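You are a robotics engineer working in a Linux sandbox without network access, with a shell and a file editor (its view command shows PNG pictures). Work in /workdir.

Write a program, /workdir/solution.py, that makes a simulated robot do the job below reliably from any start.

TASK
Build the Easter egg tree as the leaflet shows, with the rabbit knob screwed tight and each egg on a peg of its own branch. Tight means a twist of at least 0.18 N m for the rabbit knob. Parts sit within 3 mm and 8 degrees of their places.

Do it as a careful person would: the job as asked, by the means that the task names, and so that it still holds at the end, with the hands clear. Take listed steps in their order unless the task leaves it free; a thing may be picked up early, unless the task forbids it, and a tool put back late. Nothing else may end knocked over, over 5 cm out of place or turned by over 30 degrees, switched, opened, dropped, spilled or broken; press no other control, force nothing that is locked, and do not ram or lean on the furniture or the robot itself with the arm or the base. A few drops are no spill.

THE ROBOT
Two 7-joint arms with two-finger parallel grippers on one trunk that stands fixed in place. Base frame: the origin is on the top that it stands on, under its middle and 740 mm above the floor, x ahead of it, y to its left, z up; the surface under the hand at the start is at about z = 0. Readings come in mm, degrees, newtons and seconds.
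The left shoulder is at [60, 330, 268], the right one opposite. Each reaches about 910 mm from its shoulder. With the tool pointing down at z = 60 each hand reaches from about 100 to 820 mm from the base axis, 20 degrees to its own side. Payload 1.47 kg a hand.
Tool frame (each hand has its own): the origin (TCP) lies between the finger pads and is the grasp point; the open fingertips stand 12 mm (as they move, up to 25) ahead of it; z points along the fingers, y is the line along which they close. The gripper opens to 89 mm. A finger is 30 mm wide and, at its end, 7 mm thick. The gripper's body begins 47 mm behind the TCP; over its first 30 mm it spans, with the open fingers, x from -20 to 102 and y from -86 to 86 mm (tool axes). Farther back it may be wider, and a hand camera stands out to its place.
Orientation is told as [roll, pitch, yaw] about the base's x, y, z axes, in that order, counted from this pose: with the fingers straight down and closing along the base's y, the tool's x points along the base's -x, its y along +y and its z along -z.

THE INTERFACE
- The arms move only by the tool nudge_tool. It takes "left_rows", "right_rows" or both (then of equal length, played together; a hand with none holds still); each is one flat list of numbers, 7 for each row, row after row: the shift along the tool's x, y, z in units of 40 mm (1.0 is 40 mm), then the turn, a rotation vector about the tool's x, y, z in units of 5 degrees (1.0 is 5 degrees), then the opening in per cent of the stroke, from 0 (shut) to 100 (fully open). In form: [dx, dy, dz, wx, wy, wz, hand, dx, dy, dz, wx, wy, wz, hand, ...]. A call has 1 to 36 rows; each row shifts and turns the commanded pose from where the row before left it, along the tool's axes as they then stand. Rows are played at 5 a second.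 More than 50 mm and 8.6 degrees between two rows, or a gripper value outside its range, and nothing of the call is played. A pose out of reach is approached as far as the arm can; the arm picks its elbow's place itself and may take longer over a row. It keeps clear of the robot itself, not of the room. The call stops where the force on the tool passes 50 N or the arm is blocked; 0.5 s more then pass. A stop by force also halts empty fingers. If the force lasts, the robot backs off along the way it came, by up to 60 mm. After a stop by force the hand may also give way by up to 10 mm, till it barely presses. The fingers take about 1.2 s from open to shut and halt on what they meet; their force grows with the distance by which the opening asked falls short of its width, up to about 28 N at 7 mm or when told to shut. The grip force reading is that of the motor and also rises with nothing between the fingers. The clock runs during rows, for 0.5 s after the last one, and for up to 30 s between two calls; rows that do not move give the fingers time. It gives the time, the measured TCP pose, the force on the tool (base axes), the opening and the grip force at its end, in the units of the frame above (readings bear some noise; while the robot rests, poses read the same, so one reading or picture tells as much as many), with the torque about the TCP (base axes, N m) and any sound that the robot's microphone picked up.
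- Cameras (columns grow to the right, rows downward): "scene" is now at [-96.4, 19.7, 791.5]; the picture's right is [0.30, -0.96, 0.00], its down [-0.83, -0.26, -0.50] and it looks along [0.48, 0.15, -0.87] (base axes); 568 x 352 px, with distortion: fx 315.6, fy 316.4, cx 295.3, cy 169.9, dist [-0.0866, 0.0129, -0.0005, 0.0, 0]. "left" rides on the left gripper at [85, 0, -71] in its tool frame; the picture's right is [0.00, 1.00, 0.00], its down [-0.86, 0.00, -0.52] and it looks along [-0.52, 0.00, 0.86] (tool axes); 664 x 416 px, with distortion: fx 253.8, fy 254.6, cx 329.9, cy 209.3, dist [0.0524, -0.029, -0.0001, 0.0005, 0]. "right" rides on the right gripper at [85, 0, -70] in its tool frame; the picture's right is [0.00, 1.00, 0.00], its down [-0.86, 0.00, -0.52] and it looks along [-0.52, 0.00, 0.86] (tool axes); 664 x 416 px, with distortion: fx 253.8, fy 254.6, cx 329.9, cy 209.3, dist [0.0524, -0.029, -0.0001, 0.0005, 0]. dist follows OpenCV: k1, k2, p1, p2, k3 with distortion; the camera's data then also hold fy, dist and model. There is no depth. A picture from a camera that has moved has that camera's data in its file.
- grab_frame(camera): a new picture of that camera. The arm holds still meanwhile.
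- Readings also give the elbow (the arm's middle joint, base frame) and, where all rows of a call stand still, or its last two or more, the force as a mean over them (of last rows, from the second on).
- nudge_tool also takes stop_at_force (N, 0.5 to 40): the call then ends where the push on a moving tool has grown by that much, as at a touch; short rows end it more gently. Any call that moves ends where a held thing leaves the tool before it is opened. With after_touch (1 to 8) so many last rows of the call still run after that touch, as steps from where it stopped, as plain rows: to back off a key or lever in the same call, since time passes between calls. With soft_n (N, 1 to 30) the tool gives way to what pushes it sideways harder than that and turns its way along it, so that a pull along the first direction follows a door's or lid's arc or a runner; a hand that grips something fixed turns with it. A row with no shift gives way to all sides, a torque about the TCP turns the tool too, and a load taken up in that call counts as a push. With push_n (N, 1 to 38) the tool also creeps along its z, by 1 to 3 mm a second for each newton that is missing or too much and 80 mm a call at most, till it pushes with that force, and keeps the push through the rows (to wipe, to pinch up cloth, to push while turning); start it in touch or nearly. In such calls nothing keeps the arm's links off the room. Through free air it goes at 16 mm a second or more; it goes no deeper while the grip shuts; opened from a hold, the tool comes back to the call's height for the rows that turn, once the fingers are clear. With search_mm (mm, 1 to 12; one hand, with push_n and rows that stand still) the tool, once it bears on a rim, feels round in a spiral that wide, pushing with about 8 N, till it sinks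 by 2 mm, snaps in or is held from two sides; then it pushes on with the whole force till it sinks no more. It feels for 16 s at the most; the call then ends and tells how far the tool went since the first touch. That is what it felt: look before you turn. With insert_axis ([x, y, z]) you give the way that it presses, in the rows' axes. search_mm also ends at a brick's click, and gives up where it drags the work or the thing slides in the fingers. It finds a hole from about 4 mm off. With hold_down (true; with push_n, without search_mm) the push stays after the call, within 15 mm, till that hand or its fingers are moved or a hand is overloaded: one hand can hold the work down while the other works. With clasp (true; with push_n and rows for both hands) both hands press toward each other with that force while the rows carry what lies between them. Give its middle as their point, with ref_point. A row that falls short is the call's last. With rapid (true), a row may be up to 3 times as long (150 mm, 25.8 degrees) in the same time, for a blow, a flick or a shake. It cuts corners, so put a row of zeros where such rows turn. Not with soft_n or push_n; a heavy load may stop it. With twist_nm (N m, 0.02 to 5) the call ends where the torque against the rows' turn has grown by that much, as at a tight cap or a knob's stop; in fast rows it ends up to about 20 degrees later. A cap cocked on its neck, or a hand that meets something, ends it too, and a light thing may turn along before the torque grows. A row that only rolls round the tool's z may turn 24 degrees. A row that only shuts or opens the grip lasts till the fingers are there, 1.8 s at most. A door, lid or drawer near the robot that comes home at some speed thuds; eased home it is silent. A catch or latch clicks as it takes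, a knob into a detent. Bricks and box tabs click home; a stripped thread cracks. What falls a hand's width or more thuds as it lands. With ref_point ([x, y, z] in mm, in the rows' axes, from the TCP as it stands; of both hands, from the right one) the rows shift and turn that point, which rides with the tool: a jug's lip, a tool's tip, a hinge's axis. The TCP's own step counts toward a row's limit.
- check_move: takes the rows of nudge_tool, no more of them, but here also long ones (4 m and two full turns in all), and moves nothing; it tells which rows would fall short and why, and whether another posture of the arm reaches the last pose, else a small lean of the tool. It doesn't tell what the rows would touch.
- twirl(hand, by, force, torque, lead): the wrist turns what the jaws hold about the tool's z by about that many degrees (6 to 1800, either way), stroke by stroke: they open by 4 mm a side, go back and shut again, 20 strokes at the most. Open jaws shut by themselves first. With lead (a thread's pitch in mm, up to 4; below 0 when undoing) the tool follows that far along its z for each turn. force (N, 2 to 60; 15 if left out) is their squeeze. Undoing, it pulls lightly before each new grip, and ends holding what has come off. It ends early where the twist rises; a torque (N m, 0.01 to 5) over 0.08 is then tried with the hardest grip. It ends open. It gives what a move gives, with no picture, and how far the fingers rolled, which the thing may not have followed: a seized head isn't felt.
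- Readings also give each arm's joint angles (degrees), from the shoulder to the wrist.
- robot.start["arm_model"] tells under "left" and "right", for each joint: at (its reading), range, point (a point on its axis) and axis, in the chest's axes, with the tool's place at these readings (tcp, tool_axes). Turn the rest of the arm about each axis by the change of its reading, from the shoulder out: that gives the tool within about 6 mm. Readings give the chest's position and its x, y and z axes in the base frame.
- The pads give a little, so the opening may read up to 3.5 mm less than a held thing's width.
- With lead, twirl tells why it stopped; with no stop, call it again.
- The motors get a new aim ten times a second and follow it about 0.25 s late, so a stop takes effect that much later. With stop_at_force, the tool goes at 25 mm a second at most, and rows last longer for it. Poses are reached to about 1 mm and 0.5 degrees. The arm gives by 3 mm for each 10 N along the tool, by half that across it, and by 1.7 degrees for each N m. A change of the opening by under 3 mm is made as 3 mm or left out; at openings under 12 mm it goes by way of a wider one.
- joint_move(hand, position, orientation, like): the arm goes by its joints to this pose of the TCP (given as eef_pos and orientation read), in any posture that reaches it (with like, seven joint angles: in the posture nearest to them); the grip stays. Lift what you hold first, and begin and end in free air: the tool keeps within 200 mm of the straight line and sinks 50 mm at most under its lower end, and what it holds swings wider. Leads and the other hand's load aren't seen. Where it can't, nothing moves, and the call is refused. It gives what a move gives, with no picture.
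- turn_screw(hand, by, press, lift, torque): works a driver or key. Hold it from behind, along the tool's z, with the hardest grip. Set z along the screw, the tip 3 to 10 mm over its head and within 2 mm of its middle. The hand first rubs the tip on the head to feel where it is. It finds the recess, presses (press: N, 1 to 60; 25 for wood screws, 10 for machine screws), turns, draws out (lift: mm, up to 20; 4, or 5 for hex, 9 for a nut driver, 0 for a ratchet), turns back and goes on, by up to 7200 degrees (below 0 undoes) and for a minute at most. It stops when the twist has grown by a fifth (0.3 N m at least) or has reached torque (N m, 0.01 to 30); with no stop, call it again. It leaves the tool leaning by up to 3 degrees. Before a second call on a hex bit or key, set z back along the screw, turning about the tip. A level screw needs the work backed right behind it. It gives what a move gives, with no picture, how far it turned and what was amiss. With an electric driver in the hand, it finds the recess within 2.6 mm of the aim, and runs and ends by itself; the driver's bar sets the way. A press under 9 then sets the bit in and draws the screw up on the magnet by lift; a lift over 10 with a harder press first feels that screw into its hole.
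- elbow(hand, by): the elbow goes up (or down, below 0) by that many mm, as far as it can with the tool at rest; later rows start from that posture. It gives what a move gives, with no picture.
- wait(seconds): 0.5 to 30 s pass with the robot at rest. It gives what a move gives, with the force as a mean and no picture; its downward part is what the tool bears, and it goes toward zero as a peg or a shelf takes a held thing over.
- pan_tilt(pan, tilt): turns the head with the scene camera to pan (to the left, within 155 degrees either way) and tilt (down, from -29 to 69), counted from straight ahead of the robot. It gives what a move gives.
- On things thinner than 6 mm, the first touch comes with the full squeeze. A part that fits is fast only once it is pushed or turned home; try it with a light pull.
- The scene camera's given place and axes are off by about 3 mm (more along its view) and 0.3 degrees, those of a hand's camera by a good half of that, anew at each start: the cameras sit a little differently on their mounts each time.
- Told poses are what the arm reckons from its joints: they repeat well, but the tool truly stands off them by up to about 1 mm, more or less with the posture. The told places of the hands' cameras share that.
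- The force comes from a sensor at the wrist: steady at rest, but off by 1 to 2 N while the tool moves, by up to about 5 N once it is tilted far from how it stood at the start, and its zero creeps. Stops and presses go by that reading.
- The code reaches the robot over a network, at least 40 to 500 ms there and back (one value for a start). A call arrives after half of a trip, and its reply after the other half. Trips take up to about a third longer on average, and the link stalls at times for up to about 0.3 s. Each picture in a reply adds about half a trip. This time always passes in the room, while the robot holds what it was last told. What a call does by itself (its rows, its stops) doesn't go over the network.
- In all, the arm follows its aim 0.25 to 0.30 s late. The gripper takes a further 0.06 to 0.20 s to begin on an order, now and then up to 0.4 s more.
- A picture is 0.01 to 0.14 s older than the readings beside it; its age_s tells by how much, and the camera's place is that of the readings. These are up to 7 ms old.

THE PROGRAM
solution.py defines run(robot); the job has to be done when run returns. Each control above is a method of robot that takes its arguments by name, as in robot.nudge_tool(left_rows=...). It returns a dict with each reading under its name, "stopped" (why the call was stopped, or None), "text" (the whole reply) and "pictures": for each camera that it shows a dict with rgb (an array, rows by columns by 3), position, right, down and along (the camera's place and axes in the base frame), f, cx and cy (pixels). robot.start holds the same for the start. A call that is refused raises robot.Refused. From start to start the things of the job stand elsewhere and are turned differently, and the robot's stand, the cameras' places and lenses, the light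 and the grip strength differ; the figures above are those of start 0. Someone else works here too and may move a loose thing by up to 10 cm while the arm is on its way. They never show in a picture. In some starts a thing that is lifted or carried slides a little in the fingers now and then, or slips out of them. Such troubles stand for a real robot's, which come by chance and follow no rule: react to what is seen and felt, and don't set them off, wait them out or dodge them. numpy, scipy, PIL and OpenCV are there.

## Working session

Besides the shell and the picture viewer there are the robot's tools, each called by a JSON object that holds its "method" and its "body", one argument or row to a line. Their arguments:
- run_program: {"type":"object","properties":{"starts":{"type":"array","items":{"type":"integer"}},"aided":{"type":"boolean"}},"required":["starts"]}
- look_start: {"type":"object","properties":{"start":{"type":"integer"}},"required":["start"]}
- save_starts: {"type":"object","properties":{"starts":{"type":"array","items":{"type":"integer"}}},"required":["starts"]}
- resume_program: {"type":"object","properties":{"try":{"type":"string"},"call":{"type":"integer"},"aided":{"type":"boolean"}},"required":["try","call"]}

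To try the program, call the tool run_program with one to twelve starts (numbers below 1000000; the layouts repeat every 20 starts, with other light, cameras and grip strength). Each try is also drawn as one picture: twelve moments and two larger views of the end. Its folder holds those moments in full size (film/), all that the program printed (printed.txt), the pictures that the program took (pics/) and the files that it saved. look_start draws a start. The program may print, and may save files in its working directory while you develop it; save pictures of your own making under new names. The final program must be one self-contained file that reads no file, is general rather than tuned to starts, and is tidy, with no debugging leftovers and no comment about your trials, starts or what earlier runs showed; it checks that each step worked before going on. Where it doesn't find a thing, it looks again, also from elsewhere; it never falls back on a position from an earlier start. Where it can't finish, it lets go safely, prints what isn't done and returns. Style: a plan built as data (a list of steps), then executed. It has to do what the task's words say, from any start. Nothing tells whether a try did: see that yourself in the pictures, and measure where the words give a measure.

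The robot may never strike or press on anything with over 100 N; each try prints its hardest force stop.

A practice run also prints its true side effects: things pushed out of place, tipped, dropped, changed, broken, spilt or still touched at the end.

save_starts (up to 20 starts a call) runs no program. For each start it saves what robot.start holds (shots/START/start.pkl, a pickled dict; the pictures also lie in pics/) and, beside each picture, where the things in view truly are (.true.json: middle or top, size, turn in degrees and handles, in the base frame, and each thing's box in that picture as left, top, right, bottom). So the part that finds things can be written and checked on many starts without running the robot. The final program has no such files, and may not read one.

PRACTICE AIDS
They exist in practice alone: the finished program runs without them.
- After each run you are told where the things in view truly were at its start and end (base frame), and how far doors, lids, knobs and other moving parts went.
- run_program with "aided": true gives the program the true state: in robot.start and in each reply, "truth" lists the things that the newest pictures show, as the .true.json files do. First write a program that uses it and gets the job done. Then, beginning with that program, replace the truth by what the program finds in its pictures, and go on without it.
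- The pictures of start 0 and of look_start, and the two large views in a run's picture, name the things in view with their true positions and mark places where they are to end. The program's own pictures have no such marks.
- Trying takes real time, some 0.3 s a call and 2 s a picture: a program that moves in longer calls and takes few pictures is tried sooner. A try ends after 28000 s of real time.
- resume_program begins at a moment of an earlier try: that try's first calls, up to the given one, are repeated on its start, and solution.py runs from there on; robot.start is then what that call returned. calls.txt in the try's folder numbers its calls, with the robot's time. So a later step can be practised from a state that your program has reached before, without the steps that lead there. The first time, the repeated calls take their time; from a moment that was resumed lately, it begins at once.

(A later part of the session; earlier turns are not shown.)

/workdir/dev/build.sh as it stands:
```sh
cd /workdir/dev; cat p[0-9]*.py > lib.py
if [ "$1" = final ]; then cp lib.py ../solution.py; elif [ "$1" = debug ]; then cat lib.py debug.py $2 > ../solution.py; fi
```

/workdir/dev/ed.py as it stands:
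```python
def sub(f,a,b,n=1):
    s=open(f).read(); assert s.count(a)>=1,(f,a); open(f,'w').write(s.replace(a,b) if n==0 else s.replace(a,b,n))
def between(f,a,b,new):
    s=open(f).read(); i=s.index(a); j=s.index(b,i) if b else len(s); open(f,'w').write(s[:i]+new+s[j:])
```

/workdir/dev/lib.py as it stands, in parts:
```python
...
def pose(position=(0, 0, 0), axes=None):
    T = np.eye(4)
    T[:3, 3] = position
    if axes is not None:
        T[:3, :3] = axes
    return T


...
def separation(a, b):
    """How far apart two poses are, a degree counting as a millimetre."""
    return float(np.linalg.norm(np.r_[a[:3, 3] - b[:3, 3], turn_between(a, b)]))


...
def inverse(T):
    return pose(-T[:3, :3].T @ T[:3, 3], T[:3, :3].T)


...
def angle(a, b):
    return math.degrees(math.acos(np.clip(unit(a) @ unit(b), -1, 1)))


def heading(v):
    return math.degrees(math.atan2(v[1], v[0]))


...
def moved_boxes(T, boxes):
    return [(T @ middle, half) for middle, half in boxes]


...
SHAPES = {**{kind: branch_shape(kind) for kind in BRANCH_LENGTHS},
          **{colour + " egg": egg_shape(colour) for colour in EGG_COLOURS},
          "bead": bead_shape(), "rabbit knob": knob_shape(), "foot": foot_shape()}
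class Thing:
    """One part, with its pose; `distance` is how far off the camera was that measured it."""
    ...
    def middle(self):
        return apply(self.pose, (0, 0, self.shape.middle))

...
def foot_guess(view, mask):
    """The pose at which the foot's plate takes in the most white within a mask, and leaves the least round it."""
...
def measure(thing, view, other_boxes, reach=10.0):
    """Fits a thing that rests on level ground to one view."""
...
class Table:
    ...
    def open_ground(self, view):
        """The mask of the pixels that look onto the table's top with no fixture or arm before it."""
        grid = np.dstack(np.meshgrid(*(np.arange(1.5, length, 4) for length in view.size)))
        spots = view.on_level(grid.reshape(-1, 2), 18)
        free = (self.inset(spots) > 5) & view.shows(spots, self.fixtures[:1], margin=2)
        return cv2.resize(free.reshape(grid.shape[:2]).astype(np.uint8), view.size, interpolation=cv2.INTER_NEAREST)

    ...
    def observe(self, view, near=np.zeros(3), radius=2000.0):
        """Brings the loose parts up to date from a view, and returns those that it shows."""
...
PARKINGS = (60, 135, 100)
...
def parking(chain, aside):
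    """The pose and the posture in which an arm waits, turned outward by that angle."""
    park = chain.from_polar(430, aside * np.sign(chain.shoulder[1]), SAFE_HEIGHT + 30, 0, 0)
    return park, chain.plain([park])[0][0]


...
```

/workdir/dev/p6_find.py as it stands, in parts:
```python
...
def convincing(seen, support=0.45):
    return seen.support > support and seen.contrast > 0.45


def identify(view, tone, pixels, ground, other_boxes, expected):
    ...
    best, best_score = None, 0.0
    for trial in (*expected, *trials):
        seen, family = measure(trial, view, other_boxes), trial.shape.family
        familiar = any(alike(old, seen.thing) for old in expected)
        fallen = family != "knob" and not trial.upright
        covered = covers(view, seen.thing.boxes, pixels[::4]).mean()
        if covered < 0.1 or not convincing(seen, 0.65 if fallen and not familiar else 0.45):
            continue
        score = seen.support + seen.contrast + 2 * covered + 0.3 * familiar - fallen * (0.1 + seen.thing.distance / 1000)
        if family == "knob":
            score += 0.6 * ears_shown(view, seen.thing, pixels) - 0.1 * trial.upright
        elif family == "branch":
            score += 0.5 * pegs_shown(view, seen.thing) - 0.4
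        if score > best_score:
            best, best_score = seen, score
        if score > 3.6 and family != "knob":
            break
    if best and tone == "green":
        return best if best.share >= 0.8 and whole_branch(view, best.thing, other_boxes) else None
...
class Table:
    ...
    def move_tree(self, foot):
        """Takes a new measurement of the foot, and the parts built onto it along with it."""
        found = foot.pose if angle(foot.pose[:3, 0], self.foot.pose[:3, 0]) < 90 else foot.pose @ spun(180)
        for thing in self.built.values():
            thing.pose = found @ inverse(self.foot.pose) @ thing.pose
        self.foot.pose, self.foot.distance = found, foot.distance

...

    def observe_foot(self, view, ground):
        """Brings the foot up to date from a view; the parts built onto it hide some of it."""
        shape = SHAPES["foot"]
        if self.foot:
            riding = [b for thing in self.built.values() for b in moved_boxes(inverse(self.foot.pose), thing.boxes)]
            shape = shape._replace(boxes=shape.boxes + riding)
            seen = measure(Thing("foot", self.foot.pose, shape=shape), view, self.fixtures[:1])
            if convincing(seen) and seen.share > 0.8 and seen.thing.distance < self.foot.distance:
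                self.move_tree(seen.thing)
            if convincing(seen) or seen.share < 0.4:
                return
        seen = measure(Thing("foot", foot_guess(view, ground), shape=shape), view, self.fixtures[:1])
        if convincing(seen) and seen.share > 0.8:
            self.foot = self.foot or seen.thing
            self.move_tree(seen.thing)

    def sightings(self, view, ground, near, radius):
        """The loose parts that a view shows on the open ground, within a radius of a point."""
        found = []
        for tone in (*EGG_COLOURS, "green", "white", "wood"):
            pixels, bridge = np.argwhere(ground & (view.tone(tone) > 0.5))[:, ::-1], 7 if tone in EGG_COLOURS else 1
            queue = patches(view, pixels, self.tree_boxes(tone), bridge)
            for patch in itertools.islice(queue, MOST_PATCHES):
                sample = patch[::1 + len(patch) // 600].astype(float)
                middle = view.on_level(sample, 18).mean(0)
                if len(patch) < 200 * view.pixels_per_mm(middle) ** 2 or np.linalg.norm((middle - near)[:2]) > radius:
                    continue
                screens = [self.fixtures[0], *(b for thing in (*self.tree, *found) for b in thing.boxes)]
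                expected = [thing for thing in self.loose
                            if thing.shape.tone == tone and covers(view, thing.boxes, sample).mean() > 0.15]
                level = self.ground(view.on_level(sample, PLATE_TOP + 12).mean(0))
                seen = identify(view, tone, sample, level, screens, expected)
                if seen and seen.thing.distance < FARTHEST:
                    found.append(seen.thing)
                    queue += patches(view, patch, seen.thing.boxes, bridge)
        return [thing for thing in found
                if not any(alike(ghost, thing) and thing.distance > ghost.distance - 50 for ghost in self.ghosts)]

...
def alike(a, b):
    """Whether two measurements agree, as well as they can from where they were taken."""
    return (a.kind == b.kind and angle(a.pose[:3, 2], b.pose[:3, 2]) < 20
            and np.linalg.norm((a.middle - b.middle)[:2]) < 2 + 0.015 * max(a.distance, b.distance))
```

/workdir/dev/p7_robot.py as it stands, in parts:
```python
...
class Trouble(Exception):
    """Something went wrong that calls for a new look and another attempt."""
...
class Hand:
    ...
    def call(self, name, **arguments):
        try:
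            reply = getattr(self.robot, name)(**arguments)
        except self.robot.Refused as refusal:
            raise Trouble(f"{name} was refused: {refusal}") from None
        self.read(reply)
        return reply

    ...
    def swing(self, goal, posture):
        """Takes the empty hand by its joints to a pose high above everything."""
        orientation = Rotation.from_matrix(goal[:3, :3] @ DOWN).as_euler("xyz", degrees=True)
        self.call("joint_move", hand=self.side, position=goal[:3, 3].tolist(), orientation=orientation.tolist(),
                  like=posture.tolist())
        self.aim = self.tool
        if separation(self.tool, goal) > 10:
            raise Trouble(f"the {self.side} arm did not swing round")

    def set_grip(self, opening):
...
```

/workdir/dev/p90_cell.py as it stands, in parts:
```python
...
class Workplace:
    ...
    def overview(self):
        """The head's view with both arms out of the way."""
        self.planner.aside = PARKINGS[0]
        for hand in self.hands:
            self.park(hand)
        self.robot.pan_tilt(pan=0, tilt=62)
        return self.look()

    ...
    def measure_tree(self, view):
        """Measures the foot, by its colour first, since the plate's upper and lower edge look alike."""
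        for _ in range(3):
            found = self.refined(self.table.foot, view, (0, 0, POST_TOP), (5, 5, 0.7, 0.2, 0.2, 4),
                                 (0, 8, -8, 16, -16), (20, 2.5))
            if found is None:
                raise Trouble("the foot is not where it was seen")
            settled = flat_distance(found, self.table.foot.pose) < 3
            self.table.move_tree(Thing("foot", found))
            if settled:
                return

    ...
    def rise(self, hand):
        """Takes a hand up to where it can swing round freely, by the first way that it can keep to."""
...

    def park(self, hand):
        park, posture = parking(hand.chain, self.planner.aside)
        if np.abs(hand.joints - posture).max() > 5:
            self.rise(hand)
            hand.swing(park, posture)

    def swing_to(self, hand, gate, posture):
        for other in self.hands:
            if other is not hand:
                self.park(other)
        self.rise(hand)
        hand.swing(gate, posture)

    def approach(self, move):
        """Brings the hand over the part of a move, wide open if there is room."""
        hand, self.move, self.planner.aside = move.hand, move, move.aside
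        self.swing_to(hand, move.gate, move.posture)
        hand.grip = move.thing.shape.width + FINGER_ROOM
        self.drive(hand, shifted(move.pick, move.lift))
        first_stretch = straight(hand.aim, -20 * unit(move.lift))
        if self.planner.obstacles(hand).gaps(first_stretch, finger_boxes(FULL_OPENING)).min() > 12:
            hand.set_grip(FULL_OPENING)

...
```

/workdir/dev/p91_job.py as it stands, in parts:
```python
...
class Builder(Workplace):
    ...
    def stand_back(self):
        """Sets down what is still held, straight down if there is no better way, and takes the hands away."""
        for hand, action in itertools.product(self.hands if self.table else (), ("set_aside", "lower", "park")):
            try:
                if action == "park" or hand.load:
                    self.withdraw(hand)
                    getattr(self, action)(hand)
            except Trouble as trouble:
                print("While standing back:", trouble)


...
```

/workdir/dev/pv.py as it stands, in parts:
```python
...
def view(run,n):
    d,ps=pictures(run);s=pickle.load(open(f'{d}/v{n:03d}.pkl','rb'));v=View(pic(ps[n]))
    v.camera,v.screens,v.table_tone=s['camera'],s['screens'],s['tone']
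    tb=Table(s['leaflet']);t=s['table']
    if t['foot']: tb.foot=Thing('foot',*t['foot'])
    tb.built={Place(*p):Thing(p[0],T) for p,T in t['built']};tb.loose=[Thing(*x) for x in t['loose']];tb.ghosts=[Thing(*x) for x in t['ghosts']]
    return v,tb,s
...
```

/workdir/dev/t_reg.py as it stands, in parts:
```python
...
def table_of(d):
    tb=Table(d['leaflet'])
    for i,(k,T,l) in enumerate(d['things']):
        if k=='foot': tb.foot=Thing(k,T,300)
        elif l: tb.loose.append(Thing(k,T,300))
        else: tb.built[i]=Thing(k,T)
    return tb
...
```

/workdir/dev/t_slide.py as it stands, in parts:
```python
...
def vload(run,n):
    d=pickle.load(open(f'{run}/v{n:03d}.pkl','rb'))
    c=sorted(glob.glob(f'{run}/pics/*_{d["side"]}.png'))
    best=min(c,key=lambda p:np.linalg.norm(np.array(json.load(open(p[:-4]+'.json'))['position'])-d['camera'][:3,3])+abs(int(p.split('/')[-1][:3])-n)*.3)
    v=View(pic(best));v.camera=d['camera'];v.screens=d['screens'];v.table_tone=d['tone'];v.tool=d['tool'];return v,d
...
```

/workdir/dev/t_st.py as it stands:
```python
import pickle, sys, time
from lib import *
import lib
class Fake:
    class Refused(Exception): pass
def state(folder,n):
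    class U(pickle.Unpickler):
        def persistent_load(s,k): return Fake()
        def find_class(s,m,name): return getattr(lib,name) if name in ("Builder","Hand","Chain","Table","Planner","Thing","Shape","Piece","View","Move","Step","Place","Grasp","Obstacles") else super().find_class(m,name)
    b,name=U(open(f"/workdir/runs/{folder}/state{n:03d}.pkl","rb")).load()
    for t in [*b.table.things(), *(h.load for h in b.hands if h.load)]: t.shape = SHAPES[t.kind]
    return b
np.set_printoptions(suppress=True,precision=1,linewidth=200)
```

```bash
cd /workdir/dev; cat > /tmp/b.py <<'E'
from pv import *
for n in (15,16,25,31):
    v,tb,s=view('032_start25',n)
    t=[t for t in s['truth'] if 'foot' in t['name']]
    print(n,s['side'],'belief',tb.foot.pose[:2,3].round(),round(heading(tb.foot.pose[:3,0])),tb.foot.distance,'truth',[(x['centre'],x['yaw']) for x in t])
    seen=measure(Thing('foot',tb.foot.pose),v,tb.fixtures[:1]);print('  measure',seen.thing.pose[:2,3].round(),seen.support,seen.contrast,seen.share,seen.thing.distance)
    g=foot_guess(v,tb.open_ground(v));seen=measure(Thing('foot',g),v,tb.fixtures[:1]);print('  guess',seen.thing.pose[:2,3].round(),seen.support,seen.contrast,seen.share,seen.thing.distance)
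    tb.observe(v);print('  after',tb.foot.pose[:2,3].round(),[(t.kind,t.middle.round()) for t in tb.loose if t.kind=='bead'])
E
PYTHONPATH=.:$PYTHONPATH timeout 200 python3 /tmp/b.py
```

```text
15 left belief [401.  77.] 109 419.2094914034607 truth [([391.0, 117.0, 105.0], -71.0)]
  measure [401.  87.] 0.305 0.44612189126200974 0.8368794326241135 385.5136716156375
  guess [490.  76.] 0.05113636363636364 0.07552590500563383 0.6041666666666666 376.5396081205561
  after [401.  77.] [('bead', array([ 309., -383.,   17.])), ('bead', array([278., -58.,  17.])), ('bead', array([355., -41.,  17.]))]
16 left belief [401.  77.] 109 419.2094914034607 truth [([391.0, 117.0, 105.0], -71.0)]
  measure [400.  89.] 0.29292929292929293 0.4364271414815448 0.8226950354609929 385.5136716156375
  guess [492.  76.] 0.05747126436781609 0.0746285729110241 0.6041666666666666 376.5396081205561
  after [401.  77.] [('bead', array([ 309., -383.,   17.])), ('bead', array([278., -58.,  17.])), ('bead', array([355., -41.,  17.]))]
25 scene belief [401.  77.] 109 419.2094914034607 truth [([391.0, 117.0, 105.0], -71.0)]
  measure [402.  90.] 0.47126436781609193 0.5341968089342117 1.0 1085.5097104678082
  guess [394. 113.] 0.9550561797752809 0.9626925215125084 1.0 1082.659820070958
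  after [401.  77.] [('bead', array([278., -58.,  17.])), ('bead', array([355., -41.,  17.])), ('bead', array([ 309., -383.,   17.])), ('bead', array([386., 114.,  42.]))]
31 right belief [401.  77.] 109 419.2094914034607 truth [([394.0, 124.0, 105.0], -72.0)]
  measure [405.  90.] 0.42660550458715596 0.46181732416152954 1.0 319.935951714311
  guess [394. 124.] 0.9691629955947136 0.9922883175313473 1.0 325.6381786647471
  after [394. 124.] [('bead', array([ 309., -383.,   17.])), ('bead', array([279., -57.,  17.])), ('bead', array([356., -39.,  17.]))]
```

```bash
cd /workdir/dev; cat ed.py; cat pl.sh; cat > /tmp/e.py <<'E'
from ed import *
sub('p7_robot.py','''        self.call("joint_move", hand=self.side, position=goal[:3, 3].tolist(), orientation=orientation.tolist(),
                  like=posture.tolist())
        self.aim = self.tool
        if separation(self.tool, goal) > 10:
            raise Trouble(f"the {self.side} arm did not swing round")
''','''        for _ in range(3):
            with contextlib.suppress(Trouble):
                self.call("joint_move", hand=self.side, position=goal[:3, 3].tolist(), orientation=orientation.tolist(),
                          like=posture.tolist())
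                self.aim = self.tool
                break
        if separation(self.tool, goal) > 10:
            raise Trouble(f"the {self.side} arm did not swing round")
''')
sub('p90_cell.py','''        self.planner.aside = PARKINGS[0]
        for hand in self.hands:
            self.park(hand)
        self.robot.pan_tilt''','''        self.park_both()
        self.robot.pan_tilt''')
sub('p90_cell.py','''    def park(self, hand):
        park, posture = parking(hand.chain, self.planner.aside)
        if np.abs(hand.joints - posture).max() > 5:
            self.rise(hand)
            hand.swing(park, posture)

    def swing_to(self, hand, gate, posture):
        for other in self.hands:
            if other is not hand:
                self.park(other)
        self.rise(hand)
        hand.swing(gate, posture)
''','''    def park(self, hand, aside=PARKINGS[0]):
        park, posture = parking(hand.chain, aside)
        if np.abs(hand.joints - posture).max() > 5:
            self.rise(hand)
            hand.swing(park, posture)

    def by_height(self):
        """The hands, the lower first: it may be in the way of the other arm."""
        return sorted(self.hands, key=lambda hand: hand.tool[2, 3])

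    def park_both(self):
        for hand in self.by_height():
            self.park(hand)
        self.planner.aside = PARKINGS[0]

    def swing_to(self, hand, gate, posture, aside=PARKINGS[0]):
        """Swings a hand to a pose high over the table, with the other arm turned aside by that angle."""
        if {aside, self.planner.aside} != {PARKINGS[0]}:
            self.park_both()
        self.park(next(other for other in self.hands if other is not hand), aside)
        self.planner.aside = aside
        self.rise(hand)
        hand.swing(gate, posture)
''')
sub('p90_cell.py','''        hand, self.move, self.planner.aside = move.hand, move, move.aside
        self.swing_to(hand, move.gate, move.posture)
''','''        hand, self.move = move.hand, move
        self.swing_to(hand, move.gate, move.posture, move.aside)
''')
sub('p91_job.py','''itertools.product(self.hands if self.table else (), ''','''itertools.product(self.by_height() if self.table else (), ''')
between('p6_find.py','''    def observe_foot(self, view, ground):''','''    def sightings(''','''    def observe_foot(self, view, ground):
        """Brings the foot up to date from a view; the parts built onto it hide some of it."""
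        shape, support = SHAPES["foot"], 0.45
        if self.foot:
            riding = [b for thing in self.built.values() for b in moved_boxes(inverse(self.foot.pose), thing.boxes)]
            shape = shape._replace(boxes=shape.boxes + riding)
            seen = measure(Thing("foot", self.foot.pose, shape=shape), view, self.fixtures[:1])
            news = seen.thing.distance < self.foot.distance or not alike(seen.thing, self.foot)
            if convincing(seen, 0.7) and seen.share > 0.8 and news:
                self.move_tree(seen.thing)
            if convincing(seen, 0.7) or seen.share < 0.4:
                return
            support = max(support, seen.support + 0.15)
        seen = measure(Thing("foot", foot_guess(view, ground), shape=shape), view, self.fixtures[:1])
        if convincing(seen, support) and seen.share > 0.8:
            self.foot = self.foot or seen.thing
            self.move_tree(seen.thing)

''')
sub('p6_find.py','''        score = seen.support + seen.contrast + 2 * covered + 0.3 * familiar - fallen * (0.1 + seen.thing.distance / 1000)
''','''        score = seen.support + seen.contrast + 2 * covered + 0.3 * familiar
        score -= fallen * (0.1 + seen.thing.distance / 1000)
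''')
E
mkdir -p old8; cp p[0-9]*.py old8/; PYTHONPATH=.:$PYTHONPATH python3 /tmp/e.py; sh build.sh; diff old8/p6_find.py p6_find.py; awk 'length>120 {print FILENAME": "FNR}' p[0-9]*.py; nproc
```

```text
def sub(f,a,b,n=1):
    s=open(f).read(); assert s.count(a)>=1,(f,a); open(f,'w').write(s.replace(a,b) if n==0 else s.replace(a,b,n))
def between(f,a,b,new):
    s=open(f).read(); i=s.index(a); j=s.index(b,i) if b else len(s); open(f,'w').write(s[:i]+new+s[j:])
cd /workdir/dev; sh build.sh; export OMP_NUM_THREADS=1 OPENBLAS_NUM_THREADS=1
timeout 560 python3 t_plan.py 0 1 2 3 4 5 6 7 8 9 > plan_a.txt 2>&1 &
timeout 560 python3 t_plan.py 10 11 12 13 14 15 16 17 18 19 > plan_b.txt 2>&1; wait
cat plan_a.txt plan_b.txt | sed 's/rabbit //; s/ aside=60//; s/J3=-\?0 //; s/\.\]/]/g; s/\. / /g'
161c161,162
<         score = seen.support + seen.contrast + 2 * covered + 0.3 * familiar - fallen * (0.1 + seen.thing.distance / 1000)
---
>         score = seen.support + seen.contrast + 2 * covered + 0.3 * familiar
>         score -= fallen * (0.1 + seen.thing.distance / 1000)
255c256
<         shape = SHAPES["foot"]
---
>         shape, support = SHAPES["foot"], 0.45
260c261,262
<             if convincing(seen) and seen.share > 0.8 and seen.thing.distance < self.foot.distance:
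---
>             news = seen.thing.distance < self.foot.distance or not alike(seen.thing, self.foot)
>             if convincing(seen, 0.7) and seen.share > 0.8 and news:
262c264
<             if convincing(seen) or seen.share < 0.4:
---
>             if convincing(seen, 0.7) or seen.share < 0.4:
263a266
>             support = max(support, seen.support + 0.15)
265c268
<         if convincing(seen) and seen.share > 0.8:
---
>         if convincing(seen, support) and seen.share > 0.8:
2
```

```bash
cd /workdir/dev; PYTHONPATH=.:$PYTHONPATH timeout 200 python3 /tmp/b.py | grep after; export OMP_NUM_THREADS=1 OPENBLAS_NUM_THREADS=1; (timeout 300 python3 t_plan.py 0 1 2 13 > plan_a.txt 2>&1 &) ; timeout 300 python3 t_reg.py 020,021 reg4.txt | tail -5; tail -3 reg2.txt; tail -3 reg4.txt; grep -c . plan_a.txt; grep -i 'none\|error\|Trace' plan_a.txt | head; sh build.sh debug
```

```text
  after [401.  77.] [('bead', array([ 309., -383.,   17.])), ('bead', array([278., -58.,  17.])), ('bead', array([355., -41.,  17.]))]
  after [401.  77.] [('bead', array([ 309., -383.,   17.])), ('bead', array([278., -58.,  17.])), ('bead', array([355., -41.,  17.]))]
  after [394. 113.] [('bead', array([278., -58.,  17.])), ('bead', array([355., -41.,  17.])), ('bead', array([ 309., -383.,   17.]))]
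  after [394. 124.] [('bead', array([ 309., -383.,   17.])), ('bead', array([279., -57.,  17.])), ('bead', array([356., -39.,  17.]))]
417 [(('bead', 'MISS'), 1), (('bead', 'ok'), 176), (('branch', 'MISS'), 5), (('branch', 'NEARMISS'), 1), (('branch', 'ok'), 172), (('egg', 'EXTRA'), 1), (('egg', 'MISS'), 7), (('egg', 'WRONG'), 1), (('egg', 'ok'), 788), (('foot', 'MOVED'), 3), (('knob', 'EXTRA'), 3), (('knob', 'MISS'), 2), (('knob', 'NEARMISS'), 3), (('knob', 'ok'), 94)]
021_start31:344 r rabbit knob NEARMISS 286
021_start31:348 r purple egg ok 185
021_start31:364 r rabbit knob NEARMISS 313
021_start31:344 r rabbit knob NEARMISS 286
021_start31:348 r purple egg ok 185
021_start31:364 r rabbit knob NEARMISS 313
12
purple egg: none
```

```bash
cd /workdir/dev; grep MOVED reg2.txt reg3.txt reg4.txt; grep -n MOVED t_reg.py
```

```text
reg2.txt:021_start31:11 r foot MOVED 62 0
reg2.txt:021_start31:13 r foot MOVED 62 0
reg4.txt:/020_start8:7 l foot MOVED 10 0
reg4.txt:021_start31:11 r foot MOVED 62 0
reg4.txt:021_start31:13 r foot MOVED 62 0
21:        if separation(f0,tb.foot.pose)>4: out.append((tag,'foot',f'MOVED {separation(f0,tb.foot.pose):.0f}',0))
```

```bash
cd /workdir/dev; cat > /tmp/b2.py <<'E'
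from pv import *
for n in (7,):
    v,tb,s=view('020_start8',n)
    t=[t for t in s['truth'] if 'foot' in t['name']]
    print(n,s['side'],'belief',tb.foot.pose[:2,3].round(),round(heading(tb.foot.pose[:3,0])),tb.foot.distance,'truth',[(x['centre'],x['yaw']) for x in t])
    seen=measure(Thing('foot',tb.foot.pose),v,tb.fixtures[:1]);print('  measure',seen.thing.pose[:2,3].round(),seen.support,seen.contrast,seen.share,seen.thing.distance)
    tb.observe(v);print('  after',tb.foot.pose[:2,3].round(),round(heading(tb.foot.pose[:3,0])))
E
PYTHONPATH=.:$PYTHONPATH timeout 200 python3 /tmp/b2.py
```

```text
Traceback (most recent call last):
  File "/tmp/b2.py", line 3, in <module>
    v,tb,s=view('020_start8',n)
           ~~~~^^^^^^^^^^^^^^^^
  File "/workdir/dev/pv.py", line 15, in view
    tb=Table(s['leaflet']);t=s['table']
                             ~^^^^^^^^^
KeyError: 'table'
```

```bash
cd /workdir/dev; cat t_reg.py | head -24
```

```text
"""python3 t_reg.py pattern tones out: sightings in all saved views against what was known"""
from t_slide import *
import multiprocessing as mp
def table_of(d):
    tb=Table(d['leaflet'])
    for i,(k,T,l) in enumerate(d['things']):
        if k=='foot': tb.foot=Thing(k,T,300)
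        elif l: tb.loose.append(Thing(k,T,300))
        else: tb.built[i]=Thing(k,T)
    return tb
NAME={'egg tree foot':'foot','wooden bead':'bead'}
kind_of=lambda n:NAME.get(n,n.replace(' peg',''))
def one(f):
    run=f.rsplit('/',1)[0];n=int(f.split('/')[-1][1:4]);v,d=vload(run,n)
    if d['load'] or not any(l for k,T,l in d['things']): return []
    tb=table_of(d);out=[];tag=f'{run[-11:]}:{n} {d["side"][0]}'
    v.screens=v.screens+[b for y in (330,-330) for b in moved_boxes(pose((60,y,0)),BASE_BOXES)]
    col=tb.open_ground(v);f0=tb.foot and tb.foot.pose.copy()
    if tb.foot:
        tb.observe_foot(v,col)
        if separation(f0,tb.foot.pose)>4: out.append((tag,'foot',f'MOVED {separation(f0,tb.foot.pose):.0f}',0))
    found=tb.sightings(v,col,np.zeros(3),2000)
    truth=[t for t in d['truth'] if t['centre'][2]<35]
    for x in found:
```

```bash
cd /workdir/dev; cat > /tmp/b2.py <<'E'
from t_reg import *
v,d=vload('/workdir/runs/020_start8',7);tb=table_of(d)
print([(x['centre'],x['yaw']) for x in d['truth'] if 'foot' in x['name']],tb.foot.pose[:2,3].round(),heading(tb.foot.pose[:3,0]))
tb.observe_foot(v,tb.open_ground(v));print(tb.foot.pose[:2,3].round(),heading(tb.foot.pose[:3,0]),tb.foot.distance)
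E
tail -8 t_reg.py; PYTHONPATH=.:$PYTHONPATH timeout 100 python3 /tmp/b2.py
```

```text
        if not any(x.kind==o.kind and np.linalg.norm(x.middle-o.middle)<30 for x in found) and v.shows(corners(o.boxes).reshape(-1,3),tb.boxes(but=o)).mean()>.9:
            out.append((tag,o.kind,'MISS' if dist>400 else 'NEARMISS',round(dist)))
    return out
if __name__=='__main__':
    fs=sorted(f for p in sys.argv[1].split(',') for f in glob.glob(f'/workdir/runs/{p}*/v*.pkl'))
    with mp.Pool(2) as p: R=[r for rs in p.map(one,fs,8) for r in rs]
    open(sys.argv[2],'w').write('\n'.join(' '.join(map(str,r)) for r in R)+'\n')
    print(len(fs),sorted(Counter((r[1].split()[-1],r[2].split()[0]) for r in R).items()))
[([262.0, 208.0, 105.0], 169.0)] [259. 215.] 169.44288541910774
[260. 205.] 169.30958627904684 543.8377638157484
```

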